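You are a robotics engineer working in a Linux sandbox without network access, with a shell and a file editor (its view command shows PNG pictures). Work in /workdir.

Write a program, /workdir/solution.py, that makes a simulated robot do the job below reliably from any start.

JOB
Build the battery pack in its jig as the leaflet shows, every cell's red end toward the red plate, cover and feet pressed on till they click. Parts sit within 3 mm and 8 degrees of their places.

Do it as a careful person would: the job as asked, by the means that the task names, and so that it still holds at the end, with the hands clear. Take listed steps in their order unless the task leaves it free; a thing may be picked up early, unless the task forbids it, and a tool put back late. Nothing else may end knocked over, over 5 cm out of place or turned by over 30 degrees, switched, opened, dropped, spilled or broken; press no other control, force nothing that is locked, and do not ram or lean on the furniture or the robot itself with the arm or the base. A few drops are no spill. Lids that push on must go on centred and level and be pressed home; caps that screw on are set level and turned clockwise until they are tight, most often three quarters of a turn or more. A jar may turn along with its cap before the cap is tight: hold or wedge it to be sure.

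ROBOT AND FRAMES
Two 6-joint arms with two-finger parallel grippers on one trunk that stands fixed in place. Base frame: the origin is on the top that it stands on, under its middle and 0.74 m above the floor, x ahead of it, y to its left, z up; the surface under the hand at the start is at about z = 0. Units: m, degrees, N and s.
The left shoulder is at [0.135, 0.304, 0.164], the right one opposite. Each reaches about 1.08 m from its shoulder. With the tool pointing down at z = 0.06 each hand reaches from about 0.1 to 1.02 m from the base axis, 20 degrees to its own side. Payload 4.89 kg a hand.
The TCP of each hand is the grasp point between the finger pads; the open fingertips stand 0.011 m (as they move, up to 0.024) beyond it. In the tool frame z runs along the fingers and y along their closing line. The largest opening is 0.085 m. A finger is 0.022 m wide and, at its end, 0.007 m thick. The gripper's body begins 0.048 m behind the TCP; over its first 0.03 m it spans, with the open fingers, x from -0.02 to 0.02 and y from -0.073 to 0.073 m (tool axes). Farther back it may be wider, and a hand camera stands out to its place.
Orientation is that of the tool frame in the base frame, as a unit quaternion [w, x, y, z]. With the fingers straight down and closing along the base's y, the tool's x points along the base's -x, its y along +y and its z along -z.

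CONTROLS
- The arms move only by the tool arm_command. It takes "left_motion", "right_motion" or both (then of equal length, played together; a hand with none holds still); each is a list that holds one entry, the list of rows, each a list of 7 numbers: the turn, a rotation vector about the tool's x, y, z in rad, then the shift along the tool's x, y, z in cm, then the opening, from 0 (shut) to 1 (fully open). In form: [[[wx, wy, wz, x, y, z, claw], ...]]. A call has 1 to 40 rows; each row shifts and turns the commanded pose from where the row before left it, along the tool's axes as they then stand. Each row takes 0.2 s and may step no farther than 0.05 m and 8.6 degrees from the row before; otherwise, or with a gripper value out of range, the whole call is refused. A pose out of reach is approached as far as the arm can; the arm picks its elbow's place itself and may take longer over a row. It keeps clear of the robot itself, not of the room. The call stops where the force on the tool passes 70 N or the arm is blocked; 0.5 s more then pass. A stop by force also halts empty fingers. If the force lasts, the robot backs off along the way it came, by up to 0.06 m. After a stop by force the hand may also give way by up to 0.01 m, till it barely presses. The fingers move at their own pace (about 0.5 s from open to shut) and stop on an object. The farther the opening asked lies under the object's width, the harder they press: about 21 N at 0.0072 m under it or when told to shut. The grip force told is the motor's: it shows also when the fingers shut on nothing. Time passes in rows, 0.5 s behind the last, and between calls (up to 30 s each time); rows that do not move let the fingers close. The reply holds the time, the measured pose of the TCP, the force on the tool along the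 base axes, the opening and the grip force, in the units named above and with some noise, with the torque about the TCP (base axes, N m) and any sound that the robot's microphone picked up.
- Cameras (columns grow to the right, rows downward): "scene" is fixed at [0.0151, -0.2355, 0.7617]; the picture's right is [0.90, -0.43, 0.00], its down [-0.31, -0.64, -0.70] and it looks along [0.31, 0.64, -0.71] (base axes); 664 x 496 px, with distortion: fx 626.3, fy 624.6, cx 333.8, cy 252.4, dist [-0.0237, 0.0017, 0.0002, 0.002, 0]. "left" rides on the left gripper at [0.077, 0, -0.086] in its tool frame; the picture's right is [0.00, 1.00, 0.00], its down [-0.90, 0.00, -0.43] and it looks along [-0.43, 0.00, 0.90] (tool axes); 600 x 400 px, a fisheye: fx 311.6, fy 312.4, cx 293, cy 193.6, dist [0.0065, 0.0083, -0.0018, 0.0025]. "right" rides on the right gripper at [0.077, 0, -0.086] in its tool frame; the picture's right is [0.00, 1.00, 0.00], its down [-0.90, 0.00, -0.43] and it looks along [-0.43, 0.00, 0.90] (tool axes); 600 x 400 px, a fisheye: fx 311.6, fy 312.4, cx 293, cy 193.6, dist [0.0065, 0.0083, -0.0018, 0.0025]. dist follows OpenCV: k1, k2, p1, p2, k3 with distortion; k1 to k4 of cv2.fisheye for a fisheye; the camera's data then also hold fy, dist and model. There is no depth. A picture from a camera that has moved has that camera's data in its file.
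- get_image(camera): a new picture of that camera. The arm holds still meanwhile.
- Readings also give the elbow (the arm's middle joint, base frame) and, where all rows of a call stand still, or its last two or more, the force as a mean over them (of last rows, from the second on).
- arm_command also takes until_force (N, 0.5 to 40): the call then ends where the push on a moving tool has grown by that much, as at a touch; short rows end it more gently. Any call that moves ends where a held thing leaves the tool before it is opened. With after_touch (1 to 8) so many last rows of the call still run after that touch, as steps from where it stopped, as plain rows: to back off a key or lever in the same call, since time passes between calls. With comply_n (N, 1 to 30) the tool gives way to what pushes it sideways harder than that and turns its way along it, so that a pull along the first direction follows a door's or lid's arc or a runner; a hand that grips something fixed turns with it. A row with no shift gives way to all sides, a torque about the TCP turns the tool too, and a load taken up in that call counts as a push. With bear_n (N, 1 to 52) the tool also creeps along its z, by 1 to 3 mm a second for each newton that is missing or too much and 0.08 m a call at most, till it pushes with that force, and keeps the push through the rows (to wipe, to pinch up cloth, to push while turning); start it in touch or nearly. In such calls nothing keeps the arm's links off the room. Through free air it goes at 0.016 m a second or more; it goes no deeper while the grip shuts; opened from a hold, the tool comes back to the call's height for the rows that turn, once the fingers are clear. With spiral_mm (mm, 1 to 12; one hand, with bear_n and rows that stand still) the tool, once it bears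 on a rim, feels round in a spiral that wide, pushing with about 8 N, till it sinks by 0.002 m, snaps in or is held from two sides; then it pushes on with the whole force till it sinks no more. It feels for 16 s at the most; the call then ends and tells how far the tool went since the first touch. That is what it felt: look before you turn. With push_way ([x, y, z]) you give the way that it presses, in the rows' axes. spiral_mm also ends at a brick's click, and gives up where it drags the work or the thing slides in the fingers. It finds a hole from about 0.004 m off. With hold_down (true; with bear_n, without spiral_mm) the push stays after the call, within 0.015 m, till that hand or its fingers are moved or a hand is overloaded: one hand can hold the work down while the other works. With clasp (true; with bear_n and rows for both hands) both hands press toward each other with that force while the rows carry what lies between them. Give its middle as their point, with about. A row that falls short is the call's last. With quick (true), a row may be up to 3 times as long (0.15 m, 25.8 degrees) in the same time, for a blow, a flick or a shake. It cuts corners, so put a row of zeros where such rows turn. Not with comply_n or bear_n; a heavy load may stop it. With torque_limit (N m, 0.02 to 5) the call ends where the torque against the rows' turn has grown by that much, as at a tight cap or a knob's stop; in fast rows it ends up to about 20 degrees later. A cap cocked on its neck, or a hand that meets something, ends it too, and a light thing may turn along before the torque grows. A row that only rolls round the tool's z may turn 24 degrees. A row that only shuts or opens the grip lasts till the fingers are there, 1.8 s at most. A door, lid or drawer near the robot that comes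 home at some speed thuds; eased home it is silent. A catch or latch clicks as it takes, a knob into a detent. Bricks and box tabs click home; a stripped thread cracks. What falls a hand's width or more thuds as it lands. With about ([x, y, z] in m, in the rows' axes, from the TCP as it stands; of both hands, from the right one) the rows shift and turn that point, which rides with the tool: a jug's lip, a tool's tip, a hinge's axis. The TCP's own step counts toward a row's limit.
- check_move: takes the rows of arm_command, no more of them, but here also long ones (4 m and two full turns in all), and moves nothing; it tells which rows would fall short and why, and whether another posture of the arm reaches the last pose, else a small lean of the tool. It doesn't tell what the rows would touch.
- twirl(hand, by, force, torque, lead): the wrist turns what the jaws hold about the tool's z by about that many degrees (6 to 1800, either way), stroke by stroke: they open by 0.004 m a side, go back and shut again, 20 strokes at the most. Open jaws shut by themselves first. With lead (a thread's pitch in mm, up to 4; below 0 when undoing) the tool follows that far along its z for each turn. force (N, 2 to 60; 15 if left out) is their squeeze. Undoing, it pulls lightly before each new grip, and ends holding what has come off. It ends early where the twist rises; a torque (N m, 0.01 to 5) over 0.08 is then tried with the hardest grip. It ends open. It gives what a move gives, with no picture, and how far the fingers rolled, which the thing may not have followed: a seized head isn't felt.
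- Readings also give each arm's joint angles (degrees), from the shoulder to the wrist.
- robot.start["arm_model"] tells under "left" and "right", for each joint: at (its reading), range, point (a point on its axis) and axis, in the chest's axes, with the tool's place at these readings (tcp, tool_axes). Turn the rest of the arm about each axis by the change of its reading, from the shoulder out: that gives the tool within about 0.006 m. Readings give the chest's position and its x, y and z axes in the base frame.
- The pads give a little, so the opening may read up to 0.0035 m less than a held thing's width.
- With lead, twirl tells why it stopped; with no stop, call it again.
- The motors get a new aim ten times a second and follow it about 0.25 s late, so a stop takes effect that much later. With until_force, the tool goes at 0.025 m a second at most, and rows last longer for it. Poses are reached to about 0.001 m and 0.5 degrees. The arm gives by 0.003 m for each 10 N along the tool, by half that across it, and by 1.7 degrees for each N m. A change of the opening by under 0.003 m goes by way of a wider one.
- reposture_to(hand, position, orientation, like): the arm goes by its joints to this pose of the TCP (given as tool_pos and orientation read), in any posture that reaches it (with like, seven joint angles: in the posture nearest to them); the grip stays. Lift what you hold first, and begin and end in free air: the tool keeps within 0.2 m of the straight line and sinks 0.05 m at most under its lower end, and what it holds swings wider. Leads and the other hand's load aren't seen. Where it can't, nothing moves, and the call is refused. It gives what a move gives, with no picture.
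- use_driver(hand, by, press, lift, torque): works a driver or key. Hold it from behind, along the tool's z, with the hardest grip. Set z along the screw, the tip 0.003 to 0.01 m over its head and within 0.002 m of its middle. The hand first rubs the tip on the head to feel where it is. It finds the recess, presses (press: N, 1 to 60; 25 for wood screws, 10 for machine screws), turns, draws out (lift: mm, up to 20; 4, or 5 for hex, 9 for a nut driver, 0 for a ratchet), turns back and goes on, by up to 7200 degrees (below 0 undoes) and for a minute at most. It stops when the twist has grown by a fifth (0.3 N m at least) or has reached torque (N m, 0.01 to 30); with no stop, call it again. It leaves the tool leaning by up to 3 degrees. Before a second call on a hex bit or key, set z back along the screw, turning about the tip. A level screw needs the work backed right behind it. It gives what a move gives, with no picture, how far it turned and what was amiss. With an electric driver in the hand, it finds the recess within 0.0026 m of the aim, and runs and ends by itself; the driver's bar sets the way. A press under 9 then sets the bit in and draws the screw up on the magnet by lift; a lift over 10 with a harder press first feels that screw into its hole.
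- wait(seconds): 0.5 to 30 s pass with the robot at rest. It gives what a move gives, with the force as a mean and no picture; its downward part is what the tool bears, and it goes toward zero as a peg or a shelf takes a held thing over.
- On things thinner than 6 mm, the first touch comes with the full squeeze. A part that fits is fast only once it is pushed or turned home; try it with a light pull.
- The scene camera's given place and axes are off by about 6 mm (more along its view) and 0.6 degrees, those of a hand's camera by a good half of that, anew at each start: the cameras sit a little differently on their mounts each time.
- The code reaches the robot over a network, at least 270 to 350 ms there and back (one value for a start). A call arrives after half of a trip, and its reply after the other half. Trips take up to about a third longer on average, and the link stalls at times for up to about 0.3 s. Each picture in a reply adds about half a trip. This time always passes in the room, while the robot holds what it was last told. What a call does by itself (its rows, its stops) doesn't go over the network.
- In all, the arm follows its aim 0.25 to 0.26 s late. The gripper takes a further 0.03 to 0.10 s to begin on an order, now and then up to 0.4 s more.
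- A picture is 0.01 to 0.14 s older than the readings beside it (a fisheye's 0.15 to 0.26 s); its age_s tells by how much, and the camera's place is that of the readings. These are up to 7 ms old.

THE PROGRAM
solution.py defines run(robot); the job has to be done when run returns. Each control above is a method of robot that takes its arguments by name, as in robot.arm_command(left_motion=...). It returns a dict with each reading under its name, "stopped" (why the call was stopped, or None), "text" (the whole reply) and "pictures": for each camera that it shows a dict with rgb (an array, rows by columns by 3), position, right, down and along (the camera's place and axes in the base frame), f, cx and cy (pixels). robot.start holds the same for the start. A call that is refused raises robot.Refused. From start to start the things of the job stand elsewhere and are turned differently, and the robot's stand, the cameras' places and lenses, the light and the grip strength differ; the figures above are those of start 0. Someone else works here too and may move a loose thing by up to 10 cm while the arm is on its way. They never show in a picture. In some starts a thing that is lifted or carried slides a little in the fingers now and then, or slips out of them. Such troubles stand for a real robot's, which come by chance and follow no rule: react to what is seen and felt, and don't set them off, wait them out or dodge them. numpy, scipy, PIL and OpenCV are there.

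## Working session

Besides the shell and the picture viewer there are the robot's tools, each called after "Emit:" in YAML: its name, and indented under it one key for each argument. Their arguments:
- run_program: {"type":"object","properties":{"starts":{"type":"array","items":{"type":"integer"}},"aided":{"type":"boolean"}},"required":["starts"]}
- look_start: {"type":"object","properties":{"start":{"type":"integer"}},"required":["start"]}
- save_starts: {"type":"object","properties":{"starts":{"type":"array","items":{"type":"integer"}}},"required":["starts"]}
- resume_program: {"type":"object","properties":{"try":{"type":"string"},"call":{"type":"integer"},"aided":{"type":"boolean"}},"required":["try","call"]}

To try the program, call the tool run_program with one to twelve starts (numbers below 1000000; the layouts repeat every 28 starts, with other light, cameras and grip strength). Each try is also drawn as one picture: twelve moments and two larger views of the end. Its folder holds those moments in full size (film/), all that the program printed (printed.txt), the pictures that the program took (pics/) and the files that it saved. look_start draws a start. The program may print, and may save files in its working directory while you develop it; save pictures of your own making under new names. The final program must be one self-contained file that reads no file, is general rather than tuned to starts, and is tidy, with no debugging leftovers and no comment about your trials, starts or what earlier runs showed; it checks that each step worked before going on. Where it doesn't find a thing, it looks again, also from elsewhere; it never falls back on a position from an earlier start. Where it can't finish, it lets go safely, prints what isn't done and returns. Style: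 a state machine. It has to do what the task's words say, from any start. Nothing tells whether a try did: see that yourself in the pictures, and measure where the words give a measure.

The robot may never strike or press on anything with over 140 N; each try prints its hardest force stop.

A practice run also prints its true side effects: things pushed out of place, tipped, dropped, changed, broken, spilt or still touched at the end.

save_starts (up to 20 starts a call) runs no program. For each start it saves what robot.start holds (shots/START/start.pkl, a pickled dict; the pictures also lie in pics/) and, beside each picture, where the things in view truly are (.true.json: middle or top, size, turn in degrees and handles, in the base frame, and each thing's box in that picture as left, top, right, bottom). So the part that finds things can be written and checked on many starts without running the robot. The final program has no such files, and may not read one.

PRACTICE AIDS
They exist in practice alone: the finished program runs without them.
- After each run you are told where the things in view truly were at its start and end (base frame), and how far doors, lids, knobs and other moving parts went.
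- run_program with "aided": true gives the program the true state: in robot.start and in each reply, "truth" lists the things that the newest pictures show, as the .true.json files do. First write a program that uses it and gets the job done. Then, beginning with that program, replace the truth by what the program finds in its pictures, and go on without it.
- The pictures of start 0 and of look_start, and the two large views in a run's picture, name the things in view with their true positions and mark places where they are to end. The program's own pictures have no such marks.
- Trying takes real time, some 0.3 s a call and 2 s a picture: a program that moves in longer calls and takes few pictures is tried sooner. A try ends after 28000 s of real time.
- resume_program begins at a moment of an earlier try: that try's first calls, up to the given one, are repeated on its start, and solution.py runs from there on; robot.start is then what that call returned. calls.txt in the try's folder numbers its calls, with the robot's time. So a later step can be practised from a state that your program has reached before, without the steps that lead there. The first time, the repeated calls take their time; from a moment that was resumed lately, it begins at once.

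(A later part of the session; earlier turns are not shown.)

```bash
cd /workdir; ls; ls dev src; wc -l src/*.py dev/hook.py; cat src/a_geometry.py src/b_arm.py
```

```text
dev
pics
runs
shots
solution.py
src
start0
view
dev:
base0.py
build.py
cal006.npy
cam0.py
core.py
drops.py
e1.py
fake.py
hook.py
kin0.py
kinbot.py
src_v1
sub.py
t1.py
t10.py
t11.py
t12.py
t13.py
t14.py
t2.py
t3.py
t4.py
t5.py
t6.py
t7.py
t8.py
t9.py
u1.py
u2.py
u3.py
u4.py
u5.py
v1.py
v2.py
v3.py
v4.py
v5.py
vis.py
w1.py
w2.py
w3.py
w4.py
w5.py
w6.py
w7.py
x.py

src:
a_geometry.py
b_arm.py
c_vision.py
d_parts.py
e_planner.py
f_bench.py
g_job.py
  149 src/a_geometry.py
  212 src/b_arm.py
  232 src/c_vision.py
  290 src/d_parts.py
  167 src/e_planner.py
   69 src/f_bench.py
  242 src/g_job.py
   66 dev/hook.py
 1427 total
"""Builds the six-cell battery pack in its jig, as the leaflet shows.

Poses are 4 x 4 matrices in metres; the dimensions of parts are written in millimetres.
"""
from dataclasses import dataclass, field
from enum import Enum, auto
from itertools import product

import cv2
import numpy as np
from scipy.ndimage import gaussian_filter1d
from scipy.optimize import least_squares
from scipy.spatial.transform import Rotation

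MM = 0.001
X, Y, Z = np.eye(3)


class Trouble(Exception):
    """A step did not go as planned."""


# ---------------------------------------------------------------- geometry

def shift(offset):
    offset = np.asarray(offset, float)
    pose = np.tile(np.eye(4), offset.shape[:-1] + (1, 1))
    pose[..., :3, 3] = offset
    return pose


def twist(step):
    """The pose of a shift (first three numbers) and a rotation vector (last three)."""
    step = np.asarray(step, float)
    pose = shift(step[..., :3])
    pose[..., :3, :3] = Rotation.from_rotvec(step[..., 3:]).as_matrix()
    return pose


def untwist(pose):
    return np.concatenate([pose[..., :3, 3], Rotation.from_matrix(pose[..., :3, :3]).as_rotvec()], -1)


def turn(axis, degrees):
    vector = np.radians(np.asarray(degrees, float))[..., None] * axis
    return twist(np.concatenate([0 * vector, vector], -1))


def inverse(pose):
    back = pose.copy()
    back[..., :3, :3] = np.swapaxes(pose[..., :3, :3], -1, -2)
    back[..., :3, 3] = -(pose[..., :3, :3] * pose[..., :3, 3:]).sum(-2)
    return back


def carry(pose, points):
    return np.asarray(points) @ pose[:3, :3].T + pose[:3, 3]


def nudge(pose, step):
    """Shifts a pose and turns it about its own origin, both along the base axes."""
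    return shift(pose[:3, 3]) @ twist(step) @ shift(-pose[:3, 3]) @ pose


def difference(goal, pose):
    """The step that nudges pose onto goal."""
    angles = Rotation.from_matrix(goal[:3, :3] @ pose[:3, :3].T).as_rotvec()
    return np.r_[goal[:3, 3] - pose[:3, 3], angles]


def raised(pose, height):
    return shift(np.asarray(height)[..., None] * Z) @ pose


def norm(vectors):
    return np.linalg.norm(vectors, axis=-1)


def unit(vectors):
    return vectors / (norm(vectors)[..., None] + 1e-12)


def dot(a, b):
    return (a * b).sum(-1)


def capsule_gaps(first, second):
    """Gaps between capsules, each given as (one end, other end, radius)."""
    (a0, a1, ra), (b0, b1, rb) = first, second
    u, v, w = a1 - a0, b1 - b0, a0 - b0
    uu, vv, uv, uw, vw = dot(u, u), dot(v, v), dot(u, v), dot(u, w), dot(v, w)
    s = np.clip((uv * vw - uw * vv) / (uu * vv - uv * uv + 1e-12), 0, 1)
    t = np.clip((uv * s + vw) / vv, 0, 1)
    s = np.clip((uv * t - uw) / uu, 0, 1)
    return norm(w + u * s[..., None] - v * t[..., None]) - ra - rb


class Boxes:
    """A set of oriented boxes; the poses may have leading batch axes."""
    SIGNS = np.array(list(product((-1, 1), repeat=3)))

    def __init__(self, poses, halves):
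        self.poses, self.halves = poses, halves

    @classmethod
    def spanning(cls, *spans):
        """Boxes given as (x from, x to, y from, y to, z from, z to) in millimetres."""
        spans = np.array(spans, float).reshape(-1, 3, 2) * MM
        return cls(shift(spans.mean(-1)), abs(spans[..., 1] - spans[..., 0]) / 2)

    def __add__(self, other):
        return Boxes(np.concatenate([self.poses, other.poses]), np.concatenate([self.halves, other.halves]))

    def at(self, pose):
        return Boxes(pose[..., None, :, :] @ self.poses, self.halves)

    def grown(self, margin):
        return Boxes(self.poses, self.halves + margin)

    def corners(self):
        local = self.SIGNS * self.halves[:, None]
        points = local @ np.swapaxes(self.poses[..., :3, :3], -1, -2) + self.poses[..., None, :3, 3]
        return points.reshape(points.shape[:-3] + (-1, 3))

    def gap(self, other):
        """A lower bound of the distance to another set; negative where they overlap."""
        relative = inverse(other.poses) @ self.poses[..., None, :, :]
        axes, offset = relative[..., :3, :3], relative[..., :3, 3]
        mine, theirs = self.halves[:, None], other.halves
        along_theirs = abs(offset) - theirs - (abs(axes) * mine[..., None, :]).sum(-1)
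        along_mine = abs((axes * offset[..., None]).sum(-2)) - mine - (abs(axes) * theirs[..., None]).sum(-2)
        return np.maximum(along_theirs.max(-1), along_mine.max(-1)).min((-1, -2))

    def local(self, points):
        return np.einsum('...mi,mij->...mj', points[..., None, :] - self.poses[:, :3, 3], self.poses[:, :3, :3])

    def distance(self, points):
        beyond = abs(self.local(points)) - self.halves
        return (norm(np.maximum(beyond, 0)) + np.minimum(beyond.max(-1), 0)).min(-1)

    def hide(self, eye, points):
        """Which points have a box between them and the eye."""
        start = self.local(eye)
        way = self.local(points) - start + 1e-12
        a, b = (-self.halves - start) / way, (self.halves - start) / way
        enters, leaves = np.minimum(a, b).max(-1), np.maximum(a, b).min(-1)
        return ((0 < enters) & (enters < leaves) & (enters < 1)).any(-1)


# ---------------------------------------------------------------- arms

WIDEST = 0.085
DOWN = turn(Y, 180)
CAMERA = np.array([0.077, 0, -0.086])
CLAW_WIDTHS = ((0, 0.008, 0.0207, 0.0429, 0.0644, 0.0725, WIDEST), (0, 0.1, 0.25, 0.5, 0.75, 0.85, 1))
PARKED = {'left': (30, -15, 50, 35, 90, 30), 'right': (5, -20, 112, 92, 90, 5)}


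def fingertip(opening):
    """How far the fingertips stand beyond the tool's centre point; they swing on an arc."""
    return np.sqrt(0.0575 ** 2 - (opening / 2 - 0.0057) ** 2) - 0.0331


def hand_boxes(opening):
    inner, tip = opening / 2 / MM, fingertip(opening) / MM
    spans = [(-38, 38, -43, 43, -150, -62), (30, 98, -22, 22, -118, -80)]
    for side in (-1, 1):
        spans += [(-11, 11, side * inner, side * (inner + 7.5), tip - 19, tip),
                  (-11, 11, side * inner, side * (inner + 15), tip - 39, tip - 19),
                  (-20, 20, side * inner, side * (inner + 32), -80, tip - 39)]
    return Boxes.spanning(*spans)


class Linkage:
    """Closed-form kinematics of one arm, elbow up. Joints are in degrees and may come in batches."""
    UPPER, FORE, SIDE, WRIST, TOOL = 0.425, 0.392, 0.134, 0.1, 0.242
    MOVING = [0, 1, 3, 4, 5, 6]
    # From the base to the fingers: each link's radius, and the radius that the robot keeps clear.
    RADII = np.array([75, 60, 60, 50, 55, 40, 42, 42, 42, 42, 24, 18, 18, 5, 5, 5, 5]) * MM
    GUARDS = np.array([92, 71, 70, 62, 67, 50, 66, 52, 52, 63, 25, 30, 30, 10, 10, 10, 10]) * MM
    OWN_PAIRS = np.array([(a, b) for a in range(6, 17) for b in range(6 if a > 9 else 4 if a > 6 else 3)]).T

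    def __init__(self, start, side):
        model = start['arm_model'][side]
        self.base = np.array(start['chest position']) + model['point'][0]
        self.sign = -1 if side == 'left' else 1
        self.low, self.high = np.array(model['range'])[self.MOVING].T

    def plane(self, azimuth):
        """The arm's outward direction and the normal of the plane that it folds in."""
        c, s = np.cos(azimuth), np.sin(azimuth)
        return np.stack([c, s, 0 * c], -1), self.sign * np.stack([-s, c, 0 * c], -1)

    def skeleton(self, joints):
        """The plane's normal, the elbow, the three wrist points and the tool's pose."""
        a = np.radians(np.moveaxis(np.asarray(joints, float), -1, 0))
        out, normal = self.plane(self.sign * a[0])
        a = a[..., None]

        def leaning(angle):
            return out * np.sin(angle) + Z * np.cos(angle)

        fold = np.pi / 2 + a[1] + a[2] - a[3]
        elbow = self.base + leaning(a[1]) * self.UPPER
        first = elbow + leaning(a[1] + a[2]) * self.FORE
        second = first + normal * self.SIDE
        third = second + leaning(fold) * self.WRIST
        z = leaning(fold + np.pi / 2) * np.sin(a[4]) + normal * np.cos(a[4])
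        x = -leaning(fold) * np.cos(a[5]) - np.cross(z, leaning(fold)) * np.sin(self.sign * a[5])
        tool = shift(third + z * self.TOOL)
        tool[..., :3, :3] = np.stack([x, np.cross(z, x), z], -1)
        return normal, elbow, first, second, third, tool

    def tool(self, joints):
        return self.skeleton(joints)[-1]

    def joints(self, tool):
        """Not a number where the pose is out of reach."""
        x, z = tool[..., :3, 0], tool[..., :3, 2]
        third = tool[..., :3, 3] - z * self.TOOL - self.base
        with np.errstate(invalid='ignore'):
            azimuth = np.arctan2(third[..., 1], third[..., 0]) - self.sign * np.arcsin(self.SIDE / norm(third[..., :2]))
            out, normal = self.plane(azimuth)
            fold = np.arctan2(dot(z, out), z[..., 2]) % (2 * np.pi) - np.pi / 2
            wrist = out * np.sin(fold)[..., None] + Z * np.cos(fold)[..., None]
            second = third - wrist * self.WRIST
            far, up = dot(second, out), second[..., 2]
            bend = np.arccos((far ** 2 + up ** 2 - self.UPPER ** 2 - self.FORE ** 2) / (2 * self.UPPER * self.FORE))
        lift = np.arctan2(far, up) - np.arctan2(self.FORE * np.sin(bend), self.UPPER + self.FORE * np.cos(bend))
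        roll = np.arctan2(-dot(x, np.cross(z, wrist)), -dot(x, wrist))
        return np.degrees(np.stack([self.sign * azimuth, lift, bend, np.pi / 2 + lift + bend - fold,
                                    np.arccos(np.clip(dot(z, normal), -1, 1)), self.sign * roll], -1))

    def links(self, joints, opening):
        """The two ends of each link's capsule."""
        n, elbow, first, second, third, tool = self.skeleton(joints)
        base, wrist, z = self.base + 0 * n, unit(third - second), tool[..., :3, 2]
        half, tip = opening / 2, fingertip(opening)
        ends = [(base - Z * 0.16, base - Z * 0.13), (base - Z * 0.1, base + Z * 0.02),
                (base + n * 0.038, base + n * 0.158), (base + n * 0.138, elbow + n * 0.138),
                (elbow + n * 0.027, elbow + n * 0.147), (elbow + n * 0.007, first + n * 0.007),
                (first - n * 0.013, first + n * 0.127), (second - wrist * 0.01, second + wrist * 0.11),
                (third - z * 0.02, third + z * 0.06)]
        hand = [((0, 0, -0.16), (0, 0, -0.085)), ((0.04, 0, -0.1), (0.08, 0, -0.095))]
        hand += [((0, s * 0.045, -0.075), (0, s * (half + 0.014), tip - 0.05)) for s in (-1, 1)]
        hand += [((x, s * (half + 0.004), tip - 0.04), (x, s * (half + 0.004), tip - 0.004))
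                 for s in (-1, 1) for x in (-0.007, 0.007)]
        ends += [tuple(tool[..., :3, :] @ np.r_[point, 1] for point in pair) for pair in hand]
        return np.stack([a for a, _ in ends], -2), np.stack([b for _, b in ends], -2)

    def travel_left(self, joints):
        """The room left to the joints' ends and to a stretched or folded wrist or elbow, as a length."""
        spare = np.minimum(joints - self.low, self.high - joints).min(-1)
        spare = np.minimum(spare, np.minimum(joints[..., 2] - 12, 60 - abs(joints[..., 4] - 90)))
        return np.nan_to_num(spare, nan=-1000) * 0.003


class Link:
    """The line to the robot; keeps the newest readings and the clicks heard."""

    def __init__(self, robot):
        self.robot, self.readings, self.clicks = robot, robot.start, 0

    def call(self, control, **arguments):
        try:
            reply = getattr(self.robot, control)(**arguments)
        except self.robot.Refused as refusal:
            raise Trouble(f'{control} was refused: {refusal}')
        if 'left_tool_pos' in reply:
            self.readings = reply
            self.clicks += any(sound in reply['text'].partition('heard:')[2] for sound in ('snap', 'click'))
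        return reply


class Arm:
    """One arm with its gripper and camera."""

    def __init__(self, link, side):
        self.link, self.side = link, side
        self.linkage = Linkage(link.readings, side)
        self.camera = Camera(link.readings['pictures'][side])
        self.aim = self.pose
        self.opening = min(self.width, WIDEST)
        self.load = None

    def reading(self, name):
        return np.array(self.link.readings[f'{self.side}_{name}'], float)

    @property
    def pose(self):
        pose = shift(self.reading('tool_pos'))
        pose[:3, :3] = Rotation.from_quat(np.roll(self.reading('orientation'), -1)).as_matrix()
        return self.camera.stand @ pose

    @property
    def joints(self):
        return self.reading('joint angles')[Linkage.MOVING]

    @property
    def width(self):
        return float(self.reading('gripper_width'))

    def rows(self, poses):
        poses = np.array([self.aim, *poses])
        steps = untwist(inverse(poses[:-1]) @ poses[1:])
        claw = np.full((len(steps), 1), np.interp(self.opening, *CLAW_WIDTHS))
        return np.hstack([steps[:, 3:], steps[:, :3] * 100, claw]).tolist()

    def play(self, poses, rest=0, free=True, **options):
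        """Runs the tool through the poses. Returns why it was stopped, if it was."""
        poses = list(poses) + [poses[-1]] * rest
        for first in range(0, len(poses), 40):
            batch = poses[first:first + 40]
            reply = self.link.call('arm_command', **{f'{self.side}_motion': [self.rows(batch)]}, **options)
            error = difference(self.pose, batch[-1])
            if reply['stopped'] or norm(error[:3]) > 0.012:
                self.aim = self.pose
                return reply['stopped'] or 'the arm fell short'
            self.aim = nudge(batch[-1], error * (0.3 if free and rest else 0))
        return None

    def line(self, goal, step):
        way = difference(goal, self.aim)
        count = int(np.ceil(max(norm(way[:3]) / step, norm(way[3:]) / np.radians(6), 0.1)))
        return [nudge(self.aim, way * (i + 1) / count) for i in range(count)]

    def follow(self, poses, rest=2):
        stopped = self.play(poses, rest)
        if stopped:
            raise Trouble(f'the {self.side} arm was stopped: {stopped}')

    def slide(self, goal, step=0.02, rest=2):
        self.follow(self.line(goal, step), rest)

    def feel(self, goal, force, step):
        """Moves in a straight line until the push has grown by force. Tells whether it has."""
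        return self.play(self.line(goal, step), free=False, until_force=force) is not None

    def settle(self, goal, frame, slack):
        """Corrects the pose until its error lies within the slack along and about the frame's axes."""
        scatter = np.random.default_rng(0).normal(size=(14, 6)) * np.r_[[0.15 * MM] * 3, [0.001] * 3]
        for attempt, dither in enumerate(scatter):
            error = np.linalg.solve(looseness(frame, slack[:3], slack[3:]), difference(goal, self.pose))
            if abs(error).max() < 1 + attempt / 12:
                return
            self.slide(nudge(goal, dither), rest=1)

    def set_opening(self, opening):
        self.opening = float(np.clip(opening, 0, WIDEST))
        self.play([self.aim], rest=2, free=False)

    def reaches(self, poses):
        """Asks the robot itself whether it would follow the poses."""
        reply = self.link.call('check_move', **{f'{self.side}_motion': [self.rows(poses)]})
        return 'fall short' not in reply['text']

    def picture(self):
        data = self.link.call('get_image', camera=self.side)['pictures'][self.side]
        return Picture(data, self.camera, hand_boxes(self.width).at(self.pose))
```

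```bash
cd /workdir; cat src/c_vision.py
```

```text
# ---------------------------------------------------------------- pictures

# Log ratios of red and of blue to green, relative to the bench.
HUES = {'red': (1.05, -0.08), 'orange': (0.6, -0.6), 'yellow': (0.23, -1.04), 'green': (-0.35, -0.32),
        'teal': (-0.71, -0.11), 'blue': (-0.27, 0.55)}
# The mix of red, green and blue that steps up by about one at the edge of each colour.
MIXES = {'red': (1.6, -1.6, 0), 'yellow': (0.6, 0.6, -1.2), 'green': (-4, 8, -4), 'teal': (-2, 2, 0),
         'blue': (-1.3, -1, 2.3), 'white': (0.7, 0.7, 0.7), 'black': (-0.6, -0.6, -0.6)}


class Camera:
    """What is learnt about a camera: its colour of the bench, how it sits on its mount, and the
    correction (stand) that makes the readings of its arm agree with those of the other."""

    def __init__(self, data):
        self.grey = np.median(data['rgb'].reshape(-1, 3), 0).astype(np.float32) + 4
        self.mount, self.stand = np.eye(4), np.eye(4)


class Picture:
    """A fisheye picture with its camera's pose; blind is what stands in the way."""

    def __init__(self, data, camera, blind):
        self.data, self.camera, self.blind = data, camera, blind
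        self.rgb = data['rgb'].astype(np.float32) + 4
        u, _, vt = np.linalg.svd(np.column_stack([data['right'], data['down'], data['along']]))
        self.given = shift(data['position'])
        self.given[:3, :3] = u @ vt

    @property
    def pose(self):
        return self.camera.stand @ self.given @ self.camera.mount

    @property
    def eye(self):
        return self.pose[:3, 3]

    def pixel_size(self, point):
        return norm(point - self.eye) / self.data['f']

    def pixels(self, points):
        local, lens = carry(inverse(self.pose), points), self.data
        radius = norm(local[..., :2]) + 1e-12
        angle = np.arctan2(radius, local[..., 2])
        scale = angle * np.polyval([*lens['dist'][::-1], 1], angle ** 2) / radius
        return local[..., :2] * scale[..., None] * (lens['f'], lens['fy']) + (lens['cx'], lens['cy'])

    def frames(self, points):
        size = np.array(self.rgb.shape[1::-1])
        pixels = self.pixels(points)
        return ((pixels > 3) & (pixels < size - 4)).all(-1) & (norm(pixels - size / 2) < 0.56 * size[0])

    def shows(self, points):
        return self.frames(points) & ~self.blind.grown(1.5 * MM).hide(self.eye, points)

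    def colours(self, points):
        """The colours at a table (rows by columns) of points."""
        pixels = self.pixels(points).astype(np.float32)
        rgb = cv2.remap(self.rgb, pixels, None, cv2.INTER_CUBIC, borderMode=cv2.BORDER_REPLICATE)
        return rgb.clip(1) / self.camera.grey

    def worth(self, points):
        """How much the picture tells about each of a table of points: more from near, nothing where hidden."""
        few = points[::6, ::6]
        worth = self.shows(few) * (0.2 / norm(few - self.eye)) ** 4
        return cv2.resize(cv2.erode(np.float32(worth), None), points.shape[1::-1])


def likeness(rgb, colour):
    """From 0 to 1, how much the colours look like the named one."""
    light = rgb.mean(-1)
    ratios = np.log(rgb[..., ::2] / rgb[..., 1:2])
    if colour in HUES:
        hue = np.array(HUES[colour])
        strength = ratios @ hue / dot(hue, hue)
        astray = np.arccos(np.clip(unit(ratios) @ unit(hue), -1, 1))
        return np.clip(strength / 0.8, 0, 1) * np.clip(2 - astray / 0.3, 0, 1) * (light > 0.15)
    plain = np.clip(2 - norm(ratios) / 0.22, 0, 1)
    return plain * np.clip((light - 1.0) / 0.45 if colour == 'white' else (0.75 - light) / 0.45, 0, 1)


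def bareness(rgb):
    """From 0 to 1, how much the colours look like the bare bench."""
    light, ratios = rgb.mean(-1), np.log(rgb[..., ::2] / rgb[..., 1:2])
    return np.clip(2 - norm(ratios) / 0.05, 0, 1) * (0.6 < light) * (light < 1.3)


def mosaic(pictures, points, measure):
    """A measure of the colours at a table of points, averaged over the pictures, and their summed worth."""
    total, worths = 0, 1e-6
    for picture in pictures:
        worth = picture.worth(points)
        total, worths = total + worth * measure(picture.colours(points)), worths + worth
    return np.float32(total / worths), worths


def sheet(frame, x_span, y_span, height, step):
    """A table of points on a level plane of the frame."""
    x, y = np.meshgrid(np.arange(*x_span, step), np.arange(*y_span, step), indexing='ij')
    return carry(frame, np.stack([x, y, np.full_like(x, height)], -1))


class Patch:
    """A piece of a part that has one colour: a box, an upright disc or a sleeve round the part's y.
    A window is the opposite: an opening in that colour, on whichever broad face is in sight."""

    def __init__(self, colour, span, shape='box'):
        self.colour, self.shape, self.box = colour, shape, Boxes.spanning(span)
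        self.centre, self.half = self.box.poses[0, :3, 3], self.box.halves[0]
        self.mix = np.array(MIXES[colour]) * (-1 if shape == 'window' else 1)

    def likeness(self, rgb):
        return 1 - likeness(rgb, self.colour) if self.shape == 'window' else likeness(rgb, self.colour)

    def border(self, eye):
        """The corners, in order, of the patch as seen from a point of the part's frame."""
        sight = unit(eye - self.centre)
        if self.shape == 'sleeve':
            angles = np.arctan2(sight[2], sight[0]) + np.linspace(-1.5, 1.5, 13)
            ring = [(np.cos(a), end, np.sin(a)) for end in (-1, 1) for a in angles[::end]]
            return self.centre + ring * self.half
        shape = Boxes.SIGNS
        if self.shape == 'window':
            shape = shape[4:] if sight[0] > 0 else shape[:4]
        if self.shape == 'disc':
            shape = np.array([(np.cos(a), np.sin(a), end) for end in (-1, 1) for a in np.arange(0, 6.2, 0.196)])
        rays = self.centre + shape * self.half - eye
        flat = rays @ np.linalg.svd(sight[None])[2][1:].T / (rays @ sight)[:, None]
        return eye + rays[cv2.convexHull(np.float32(flat * 1000), returnPoints=False)[:, 0]]

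    def outline(self, pose, eye):
        """Points along the border, and the outward direction at each."""
        ring = carry(pose, self.border(carry(inverse(pose), eye)))
        points, outward = [], []
        for a, b in zip(ring, np.roll(ring, -1, 0)):
            normal = np.cross(a - eye, b - eye)
            count = int(np.clip(round(norm(normal) / norm(a - eye) / (1.2 * MM)), 1, 24))
            points += [a + (b - a) * (i + 1) / (count + 1) for i in range(count)]
            outward += [unit(normal) * np.sign(normal @ (a - ring.mean(0)))] * count
        return np.array(points), np.array(outward)


def edge_profiles(kind, pose, picture, offsets, blind):
    """For each outline point of the part: how it moves with the pose, how strong an edge lies at each
    offset across the outline (none where it is out of sight), and whether it is in sight."""
    blur = 0.7 * picture.pixel_size(pose[:3, 3]) / (offsets[1] - offsets[0])
    patches = kind.figure(pose, picture.eye)
    for patch in patches:
        points, outward = patch.outline(pose, picture.eye)
        for other in patches:
            if other is not patch and (other.colour, other.shape) == (patch.colour, patch.shape):
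                free = ~other.box.at(pose).hide(picture.eye, 2 * (points + outward * MM) - picture.eye)
                points, outward = points[free], outward[free]
        if not len(points):
            continue
        seen = picture.shows(points - outward * MM) & picture.shows(points + outward * MM)
        if blind is not None:
            seen &= ~blind.hide(picture.eye, points - outward * 0.5 * MM)
        profile = picture.colours(points[:, None] + outward[:, None] * offsets[:, None]) @ patch.mix
        drop = -gaussian_filter1d(profile, blur, order=1, mode='nearest') * blur * 4.5
        strengths = np.clip(drop / np.maximum(drop.max(1, keepdims=True), 0.45), 0, 1) * seen[:, None]
        yield np.hstack([outward, np.cross(points - pose[:3, 3], outward)]), strengths, seen


@dataclass
class Match:
    """A fitted pose, the share of the outline that is in sight, and the share of that which was found."""
    pose: np.ndarray
    seen: float
    found: float


def fit(kind, start, pictures, spread, blind=None):
    """Moves the part's model onto the edges in the pictures.

    The columns of spread are the ways that the part may be off, one standard deviation each.
    """
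    pose, total = start, np.zeros(spread.shape[1])
    pixel = min(picture.pixel_size(pose[:3, 3]) for picture in pictures)
    slack = 2 * np.hypot(norm(spread[:3]).max(), norm(spread[3:]).max() * kind.half.max())
    random = np.random.default_rng(0)
    for coarse in (True, False, False):
        reach = 4 * pixel + coarse * min(slack, 0.015)
        offsets = np.arange(-reach, reach, pixel / 4)
        profiles = [profile for picture in pictures for profile in edge_profiles(kind, pose, picture, offsets, blind)]
        motions, strengths, seen = map(np.concatenate, zip(*profiles))
        if seen.sum() < 10:
            return Match(start, 0, 0)
        motions, strengths, step = motions[seen] @ spread, strengths[seen], 0 * total
        if coarse:
            scatter = np.eye(len(step))
            for blur in (10, 7, 5, 4, 3, 2):
                trials = random.multivariate_normal(step, scatter, 500)
                blurred = gaussian_filter1d(strengths, blur) * (1 + blur / 4)
                worth = strength_at(blurred, offsets, trials @ motions.T).mean(-1) - 0.003 * dot(trials, trials)
                best = trials[np.argsort(-worth)[:40]]
                step, scatter = best[:10].mean(0), np.cov(best.T) + 1e-3 * np.eye(len(step))
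        for _ in range(6):
            expected = motions @ step
            near = strengths * np.exp(-((offsets - expected[:, None]) / (2.5 * pixel)) ** 2)
            peaks = np.clip(near - 0.7 * near.max(1, keepdims=True), 0, None) * strengths + 1e-9
            edges = peaks @ offsets / peaks.sum(1)
            weights = near.max(1) ** 2 / (1 + ((edges - expected) / pixel) ** 2) / pixel ** 2
            step = np.linalg.solve(motions.T * weights @ motions + np.eye(len(step)),
                                   motions.T * weights @ edges - total)
        total = total + step
        pose = nudge(start, spread @ total)
    return Match(pose, seen.mean(), strength_at(strengths, offsets, motions @ step).mean())


def tint(kind, pose, picture):
    """From 0 to 1, how well the part's first two patches have their colours, just inside their borders."""
    shares = []
    for patch in kind.figure(pose, picture.eye)[:2]:
        points, outward = patch.outline(pose, picture.eye)
        points = points - outward * min(patch.half.min() * 0.8, 4 * MM)
        shares.append(patch.likeness(picture.colours(points[None]))[0, picture.shows(points)])
    shares = np.concatenate(shares)
    return shares.mean() if len(shares) else 0.0


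def strength_at(strengths, offsets, where):
    index = np.rint((where - offsets[0]) / (offsets[1] - offsets[0])).astype(int)
    return strengths[np.arange(len(strengths)), index.clip(0, len(offsets) - 1)]


def looseness(frame, millimetres, degrees):
    """The spread of a pose along and about the axes of a frame."""
    spread = np.kron(np.eye(2), frame[:3, :3]) * np.r_[np.array(millimetres) * MM, np.radians(degrees)]
    return spread[:, norm(spread.T) > 0]
```

```bash
cd /workdir; cat src/d_parts.py
```

```text
# ---------------------------------------------------------------- the kit
# The jig's frame lies on the bench under the middle of the shell: x toward the channel at the back,
# y toward the black plate. A part's frame lies in its middle, with y along it and z up.

UPRIGHT, ON_SIDE = turn(Y, (0,)), turn(Y, (90, -90))
ALONG, ACROSS = (0, 180), (90, 270)
LEANS = tuple(range(-40, 41, 5))
STEEP_LEANS = tuple(range(-50, 51, 10))


@dataclass(eq=False)
class Pinch:
    """A family of grasps. The fingers close along the part's y turned by an azimuth and lean about that line.

    They come from above or, for a part that has fallen flat, from a side. They reach down by depth and open
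    by gap on either hand; offsets shift them along their width, and corner shifts them as they lean.
    """
    azimuths: tuple
    width: float
    depth: float
    leans: tuple = LEANS
    gap: float = 5
    offsets: tuple = (0,)
    corner: float = 0
    cost: float = 0
    flat: bool = False

    @property
    def opening(self):
        return (self.width + 2 * self.gap) * MM

    def grips(self, half):
        """The tool's poses in the part's frame, and a cost for each."""
        azimuth, lean, offset = np.array(list(product(self.azimuths, self.leans, self.offsets)), float).T
        sides, top, rise = (ON_SIDE, half[0], 11) if self.flat else (UPRIGHT, half[2], 4)
        height = top - (self.depth - rise * abs(np.sin(np.radians(lean)))) * MM
        aside = -self.corner * MM * np.clip(lean / 20, -1, 1)
        tips = shift(height[:, None] * Z + offset[:, None] * MM * turn(Z, azimuth % 180)[:, :3, 0])
        tips = tips @ turn(Z, azimuth) @ turn(Y, lean) @ shift(aside[:, None] * X)
        tools = np.concatenate(sides[:, None] @ tips @ DOWN @ shift(-fingertip(self.width * MM) * Z))
        return tools, np.tile(self.cost + (lean / 20) ** 2 + abs(offset) / 10, len(sides))


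@dataclass(eq=False)
class Kind:
    """A sort of part. It shows patches from above and flank from its side, and is spotted by the first of them.

    It stands so high over the bench as delivered, and may be let go from so high over its seat (drop).
    slack is the error that its seat forgives, in millimetres along and degrees about its axes.
    Where its outline is the same upside down, its colour changes only at the telltale points.
    """
    name: str
    size: tuple
    patches: list
    pinches: list
    symmetries: np.ndarray
    stands: float
    drop: float
    slack: tuple
    flank: list = ()
    telltale: list = ()
    knobs: tuple = ()

    def __post_init__(self):
        self.half = np.array(self.size) * MM / 2
        self.box = Boxes.spanning(np.outer(self.size, (-0.5, 0.5)).ravel(), *self.knobs)
        self.rests = np.concatenate([UPRIGHT, ON_SIDE]) if self.flank else UPRIGHT

    def figure(self, pose, eye):
        sight = abs(carry(inverse(pose), eye))
        return self.flank if self.flank and sight[0] > 1.2 * sight[2] else self.patches

    def underside(self, pose):
        """The height of the part's lowest corner."""
        return self.box.at(pose).corners()[..., 2].min(-1)


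def plate(colour):
    frame = [(-1.95, 1.95, -20, 20, 3, 8.3), (-1.95, 1.95, -20, -17.3, -7, 8.3), (-1.95, 1.95, 17.3, 20, -7, 8.3)]
    return Kind(f'{colour} plate', (5.3, 40, 18.5), [Patch(colour, span) for span in frame],
                [Pinch(ACROSS, 5.3, 9, gap=6, offsets=(0, -5, 5)), Pinch(ALONG, 40, 8, gap=3.5, cost=4),
                 Pinch(ALONG, 40, 5, STEEP_LEANS, 4, flat=True),
                 Pinch(ACROSS, 18.5, 5, STEEP_LEANS, 3.5, (0, -8, 8, -14, 14), cost=2, flat=True)],
                turn(Z, ALONG), stands=4, drop=8, slack=(0.5, 0.5, 1, 1, 1, 0.7),
                flank=[Patch(colour, (-1.9, 1.9, -17.3, 17.3, -5.3, 2), 'window'),
                       Patch(colour, (-1.6, 1.6, -20, 20, -9.1, 9))])


PLATES = {colour: plate(colour) for colour in ('black', 'red', 'yellow', 'blue')}
FUSE = Kind('fuse', (4.2, 24, 17.6), [Patch('white', (-2.05, 2.05, -12.05, 12.05, 8.5, 8.5))],
            [Pinch(ACROSS, 4.2, 8.5, gap=6), Pinch(ACROSS, 4.2, 6, gap=6, cost=3),
             Pinch(ALONG, 24, 4, STEEP_LEANS, 4, (0, -11, 11), flat=True),
             Pinch(ACROSS, 17.6, 4, STEEP_LEANS, 3.5, (0, -8, 8), cost=2, flat=True)],
            turn(Z, ALONG), stands=4, drop=9, slack=(0.5, 0.6, 1, 1, 1, 1),
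            flank=[Patch('white', (-1.8, 1.8, -12, 12, -8.7, 8.7))],
            telltale=list(product((-2, 2), (-10.5, -9, -8, 8, 9, 10.5), (-7, -5.5, -4, -2.5))))
BOARD = Kind('board', (4, 130, 16.5),
             [Patch('white', (-2.15, 2.15, 19.7, 49.6, 14, 14)), Patch('green', (-0.6, 0.6, -65, 65, -4, 8.25))],
             [Pinch(ACROSS, 4, 8.5, gap=6, offsets=(-16, -22)),
              Pinch(ACROSS, 16.5, 4, LEANS[::2], 4, (6, -4, -20, -48), flat=True)],
             UPRIGHT, stands=4, drop=9, slack=(0.5, 0.5, 1, 0.6, 1, 0.3), knobs=((-2.2, 2.2, 19.7, 49.6, 8, 15),),
             flank=[Patch('white', (-2, 2, 19.7, 49.6, 8.3, 14.2)), Patch('green', (-0.6, 0.6, -65, 65, -8.2, 8.2))])
CELL = Kind('cell', (18.4, 65, 18.4),
            [Patch('teal', (-8.9, 8.9, -22.1, 32.6, -8.9, 8.9), 'sleeve'),
             Patch('red', (-8.9, 8.9, -31.4, -22.1, -8.9, 8.9), 'sleeve')],
            [Pinch(ALONG, 65, 7, LEANS[2:-2], corner=4),
             Pinch(ACROSS, 18.4, 12, LEANS[2:-2], 3, (0, -12, 12, -22, 22), cost=8)],
            turn(Y, range(-30, 31, 10)), stands=4, drop=12, slack=(0.8, 0.25, 1, 1, 2, 0.7))
COVER = Kind('cover', (59, 236, 13.6),
             [Patch('white', (-23.3, 11, -75.3, 55, 6.2, 6.2)), Patch('black', (18.35, 24.35, 53.8, 85.8, 6.2, 6.2)),
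              Patch('white', (15.25, 27.45, 50.65, 88.95, 6.2, 6.2))],
             [Pinch(ACROSS, 59, 10, LEANS[3:-3], 6, (0, -15, 15, -30, 30))],
             UPRIGHT, stands=0, drop=0, slack=(0.5, 0.5, 1, 0.5, 1, 0.25))
FOOT = Kind('foot', (13, 13, 11), [Patch('black', (-6.35, 6.35, -6.35, 6.35, -5.5, 3.6), 'disc')],
            [Pinch(tuple(range(0, 360, 20)), 13, 6.5, LEANS[::2], corner=7),
             Pinch(ALONG, 13, 11, STEEP_LEANS, 4, (0, -4, 4), flat=True)],
            turn(Z, range(0, 360, 40)), stands=0, drop=1, slack=(0.5, 0.5, 1, 2, 2, 5),
            flank=[Patch('black', (-6.3, 6.3, -6.3, 6.3, -5.2, 5.2), 'disc')],
            telltale=list(product((0,), (-5.9, -5.4, 5.4, 5.9), (4.4, 4.9))))

FLOOR, LEDGE, LIP = 8.5, 16.3, 21
ROWS, BAYS = (7.3, -14.3), (72.8, 0, -72.8)
MARKS = [(np.array([row, bay + along, FLOOR]) * MM, along < 0) for row in ROWS for bay in BAYS for along in (-25.4, 25.4)]
SHELL = Boxes.spanning((-41, 41, -133, 133, 0, 9), (-36, 36, -125, 125, 0, 12), (-29.5, 29.5, -118, 118, 0, LEDGE),
                       (-26.3, -24, -115, 115, 0, LIP), (24, 26.3, -115, 115, 0, LIP),
                       (-26.3, 26.3, -115, -112.5, 0, LIP), (-26.3, 26.3, 112.5, 115, 0, LIP),
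                       (-4.5, -2.5, -106, 106, 0, 17.5), (17, 18.7, -113, 113, 0, 18.5))


@dataclass(eq=False)
class Part:
    kind: Kind
    pose: np.ndarray

    @property
    def box(self):
        return self.kind.box.at(self.pose)

    def apart(self, other):
        return norm(self.pose[:3, 3] - other.pose[:3, 3])


@dataclass(eq=False)
class Seat:
    """Where a part belongs, in the jig's frame; rim is the height at which it begins to be guided."""
    name: str
    kind: Kind
    pose: np.ndarray
    rim: float
    part: Part = None


def seats():
    """The places in the leaflet's order."""
    def seat(name, kind, x, y, rim, yaw=0, floor=FLOOR):
        return Seat(name, kind, shift([x * MM, y * MM, floor * MM + kind.half[2]]) @ turn(Z, yaw), rim * MM)

    slots = {'black': 109.2, 'red': -109.2, 'yellow': -36.4, 'blue': 36.4}
    places = [seat(f'{colour} plate', PLATES[colour], -3.5, y, LIP, yaw=90) for colour, y in slots.items()]
    places += [seat('board', BOARD, 21.3, 34.45, LIP), seat('fuse', FUSE, 21.3, -68.65, LIP)]
    places += [seat(f'{name} cell {i + 1}', CELL, row, bay, 27)
               for name, row in zip(('back', 'front'), ROWS) for i, bay in enumerate(BAYS)]
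    places += [seat('cover', COVER, 0, 0, 32, floor=LEDGE)]
    top = LEDGE + COVER.size[2]
    return places + [seat(f'foot {i + 1}', FOOT, -7.65, y, top + 3, floor=top) for i, y in enumerate((98, -98))]


# ---------------------------------------------------------------- finding things

BENCH = (-0.2, 0.284), (-0.24, 0.328)


def spot_jig(picture):
    """The jig's rough pose in a wide picture, and how well the picture agrees."""
    step, reach = 2 * MM, 0.14
    x, y = abs(sheet(np.eye(4), (-reach, reach + 1e-6), (-reach, reach + 1e-6), 0, step)[..., :2] / MM).transpose(2, 0, 1)
    shell = (x < 30) & (y < 118)
    brackets = (x < 36) & (y < 125) & (x > 14) & (y > 102) & ~shell
    plate = (x < 41) & (y < 133) & ~shell & ~brackets
    points = sheet(np.eye(4), (-0.1, 0.8), (-0.5, 1.0), 0.012, step)
    rgb, shown = picture.colours(points), picture.frames(points)
    orange, black = (np.float32(likeness(rgb, colour) * shown) for colour in ('orange', 'black'))
    best = (0.0, np.eye(4))
    for yaw in range(-90, 90, 2):
        spin = cv2.getRotationMatrix2D(((len(x) - 1) / 2,) * 2, yaw, 1)
        corners, body = (cv2.warpAffine(np.float32(mask), spin, x.shape)
                         for mask in (brackets / brackets.sum(), shell / shell.sum() - plate / plate.sum()))
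        score = np.sqrt(cv2.filter2D(orange, -1, corners).clip(0) * cv2.filter2D(black, -1, body).clip(0))
        place = points[np.unravel_index(score.argmax(), score.shape)] * (1, 1, 0)
        best = max(best, (float(score.max()), shift(place) @ turn(Z, yaw)), key=lambda found: found[0])
    return best[1], best[0]


def find_marks(picture, jig, reach):
    """The plus and minus marks on the shell's floor: (mark, pixel) for each that is clearly seen."""
    step, found = 0.2 * MM, []
    x, y = abs(np.mgrid[-30:31, -30:31] * step)
    minus = (x < MM) & (y < 4.5 * MM)
    for mark, is_plus in MARKS:
        centre = carry(jig, mark)
        slant = carry(inverse(jig), picture.eye) - mark
        behind_rib = slant[1] * (1 if is_plus else -1) < -0.5 * slant[2]
        if behind_rib or not picture.shows(carry(jig, mark + Boxes.SIGNS * (5 * MM, 5 * MM, 0))).all():
            continue
        extent = (30 + round(reach / step)) * step
        points = sheet(jig @ shift(mark), (-extent, extent + 1e-6), (-extent, extent + 1e-6), 0, step)
        paint = np.float32(picture.colours(points) @ ((1, -0.5, -0.5) if is_plus else (0, 0.5, 0.5)))
        shape = cv2.GaussianBlur(np.float32(minus | minus.T if is_plus else minus), (0, 0),
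                                 0.7 * picture.pixel_size(centre) / step)
        match = cv2.matchTemplate(paint, shape, cv2.TM_CCOEFF_NORMED)
        i, j = np.unravel_index(match.argmax(), match.shape)
        if match[i, j] > 0.8 and 0 < min(i, j) and max(i, j) < len(match) - 1:
            fine = [(a - c) / (2 * (a - 2 * b + c)) for a, b, c in (match[i - 1:i + 2, j], match[i, j - 1:j + 2])]
            found.append((mark, picture.pixels(points[i + 30, j + 30] + jig[:3, :2] @ fine * step)))
    return found


def adjust(jig, pictures, reach, cameras=()):
    """Fits the jig's pose, and the mounts of the given cameras, to the marks in the pictures.

    Returns the pose, the number of marks found and their median miss in pixels.
    """
    sightings = [(picture, *map(np.array, zip(*marks))) for picture in pictures
                 if (marks := find_marks(picture, jig, reach))]
    if not sightings:
        return jig, 0, np.inf
    mounts = [camera.mount for camera in cameras]
    scale = np.r_[[reach] * 2, 0.02, np.tile([4 * MM] * 3 + [0.008] * 3, len(cameras))]

    def placed(guess):
        guess = guess * scale
        for camera, mount, step in zip(cameras, mounts, guess[3:].reshape(-1, 6)):
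            camera.mount = mount @ twist(step)
        return nudge(jig, [guess[0], guess[1], 0, 0, 0, guess[2]])

    def misses(guess):
        pose = placed(guess)
        return np.concatenate([(picture.pixels(carry(pose, marks)) - pixels).ravel()
                               for picture, marks, pixels in sightings] + [0.2 * guess])

    best = least_squares(misses, 0 * scale, loss='soft_l1', f_scale=0.3).x
    errors = misses(best)[:-len(best)]
    return placed(best), len(errors) // 2, float(np.median(abs(errors)))


def swing(kind):
    """By how many degrees a first guess at a part's direction may be off."""
    return np.clip(200 / kind.size[1], 1.2, 4)


def spot(kind, rest, supports, pictures, jig, count):
    """Rough poses, the likeliest first, of a part that lies as rest on a support of one of the heights."""
    key = kind.figure(rest, Z)[0]
    half = (abs(rest[:3, :3]) @ key.half)[:2]
    step = np.clip(half.min() / 2, MM, 2.5 * MM)
    reach = int(norm(half) / step) + 4
    around = np.mgrid[-reach:reach + 1, -reach:reach + 1].transpose(1, 2, 0) * step
    yaws, stencils = np.arange(0, 180, 2 * swing(kind)), []
    for spin in turn(Z, yaws):
        beyond = (abs(around @ spin[:2, :2]) - half).max(-1) / step
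        inside, ring = np.clip(0.5 - beyond, 0, 1), np.clip(1.5 - abs(beyond - 1.5), 0, 1)
        stencils.append(np.float32(inside / inside.sum() - ring / ring.sum()))
    found = []
    for support in supports:
        height = support * MM - kind.underside(rest) + carry(rest, key.centre)[2]
        points = sheet(jig, *BENCH, height, step)
        shares, worth = mosaic(pictures, points, key.likeness)
        scores = np.array([cv2.filter2D(shares, -1, stencil) for stencil in stencils])
        best = scores.max(0) * (cv2.erode(worth, stencils[0] * 0 + 1) > 0.05)
        for i, j in np.argwhere((best == cv2.dilate(best, np.ones((7, 7)))) & (best > 0.15)):
            found.append((best[i, j], points[i, j], yaws[scores[:, i, j].argmax()]))
    places = []
    for _, point, yaw in sorted(found, key=lambda peak: -peak[0]):
        if len(places) < count and all(norm((point - other)[:2]) > 7 * MM for other, _ in places):
            places.append((point, yaw))
    level = shift(-jig[:3, 3]) @ jig
    return [shift(point) @ level @ turn(Z, yaw + about) @ rest @ shift(-key.centre)
            for point, yaw in places for about in ALONG]


def right_way_up(kind, pose, pictures):
    """The pose of a part on its side, or that pose end for end, whichever its telltale points speak for."""
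    def change(way):
        points = carry(way, np.array([*kind.telltale, (0, 0, 0)]) * MM)
        lights = np.log([picture.colours(points[None])[0].mean(-1) for picture in pictures])
        return abs(lights - np.median(lights, 1, keepdims=True)).mean()

    return max(pose, pose @ turn(X, 180), key=change)
```

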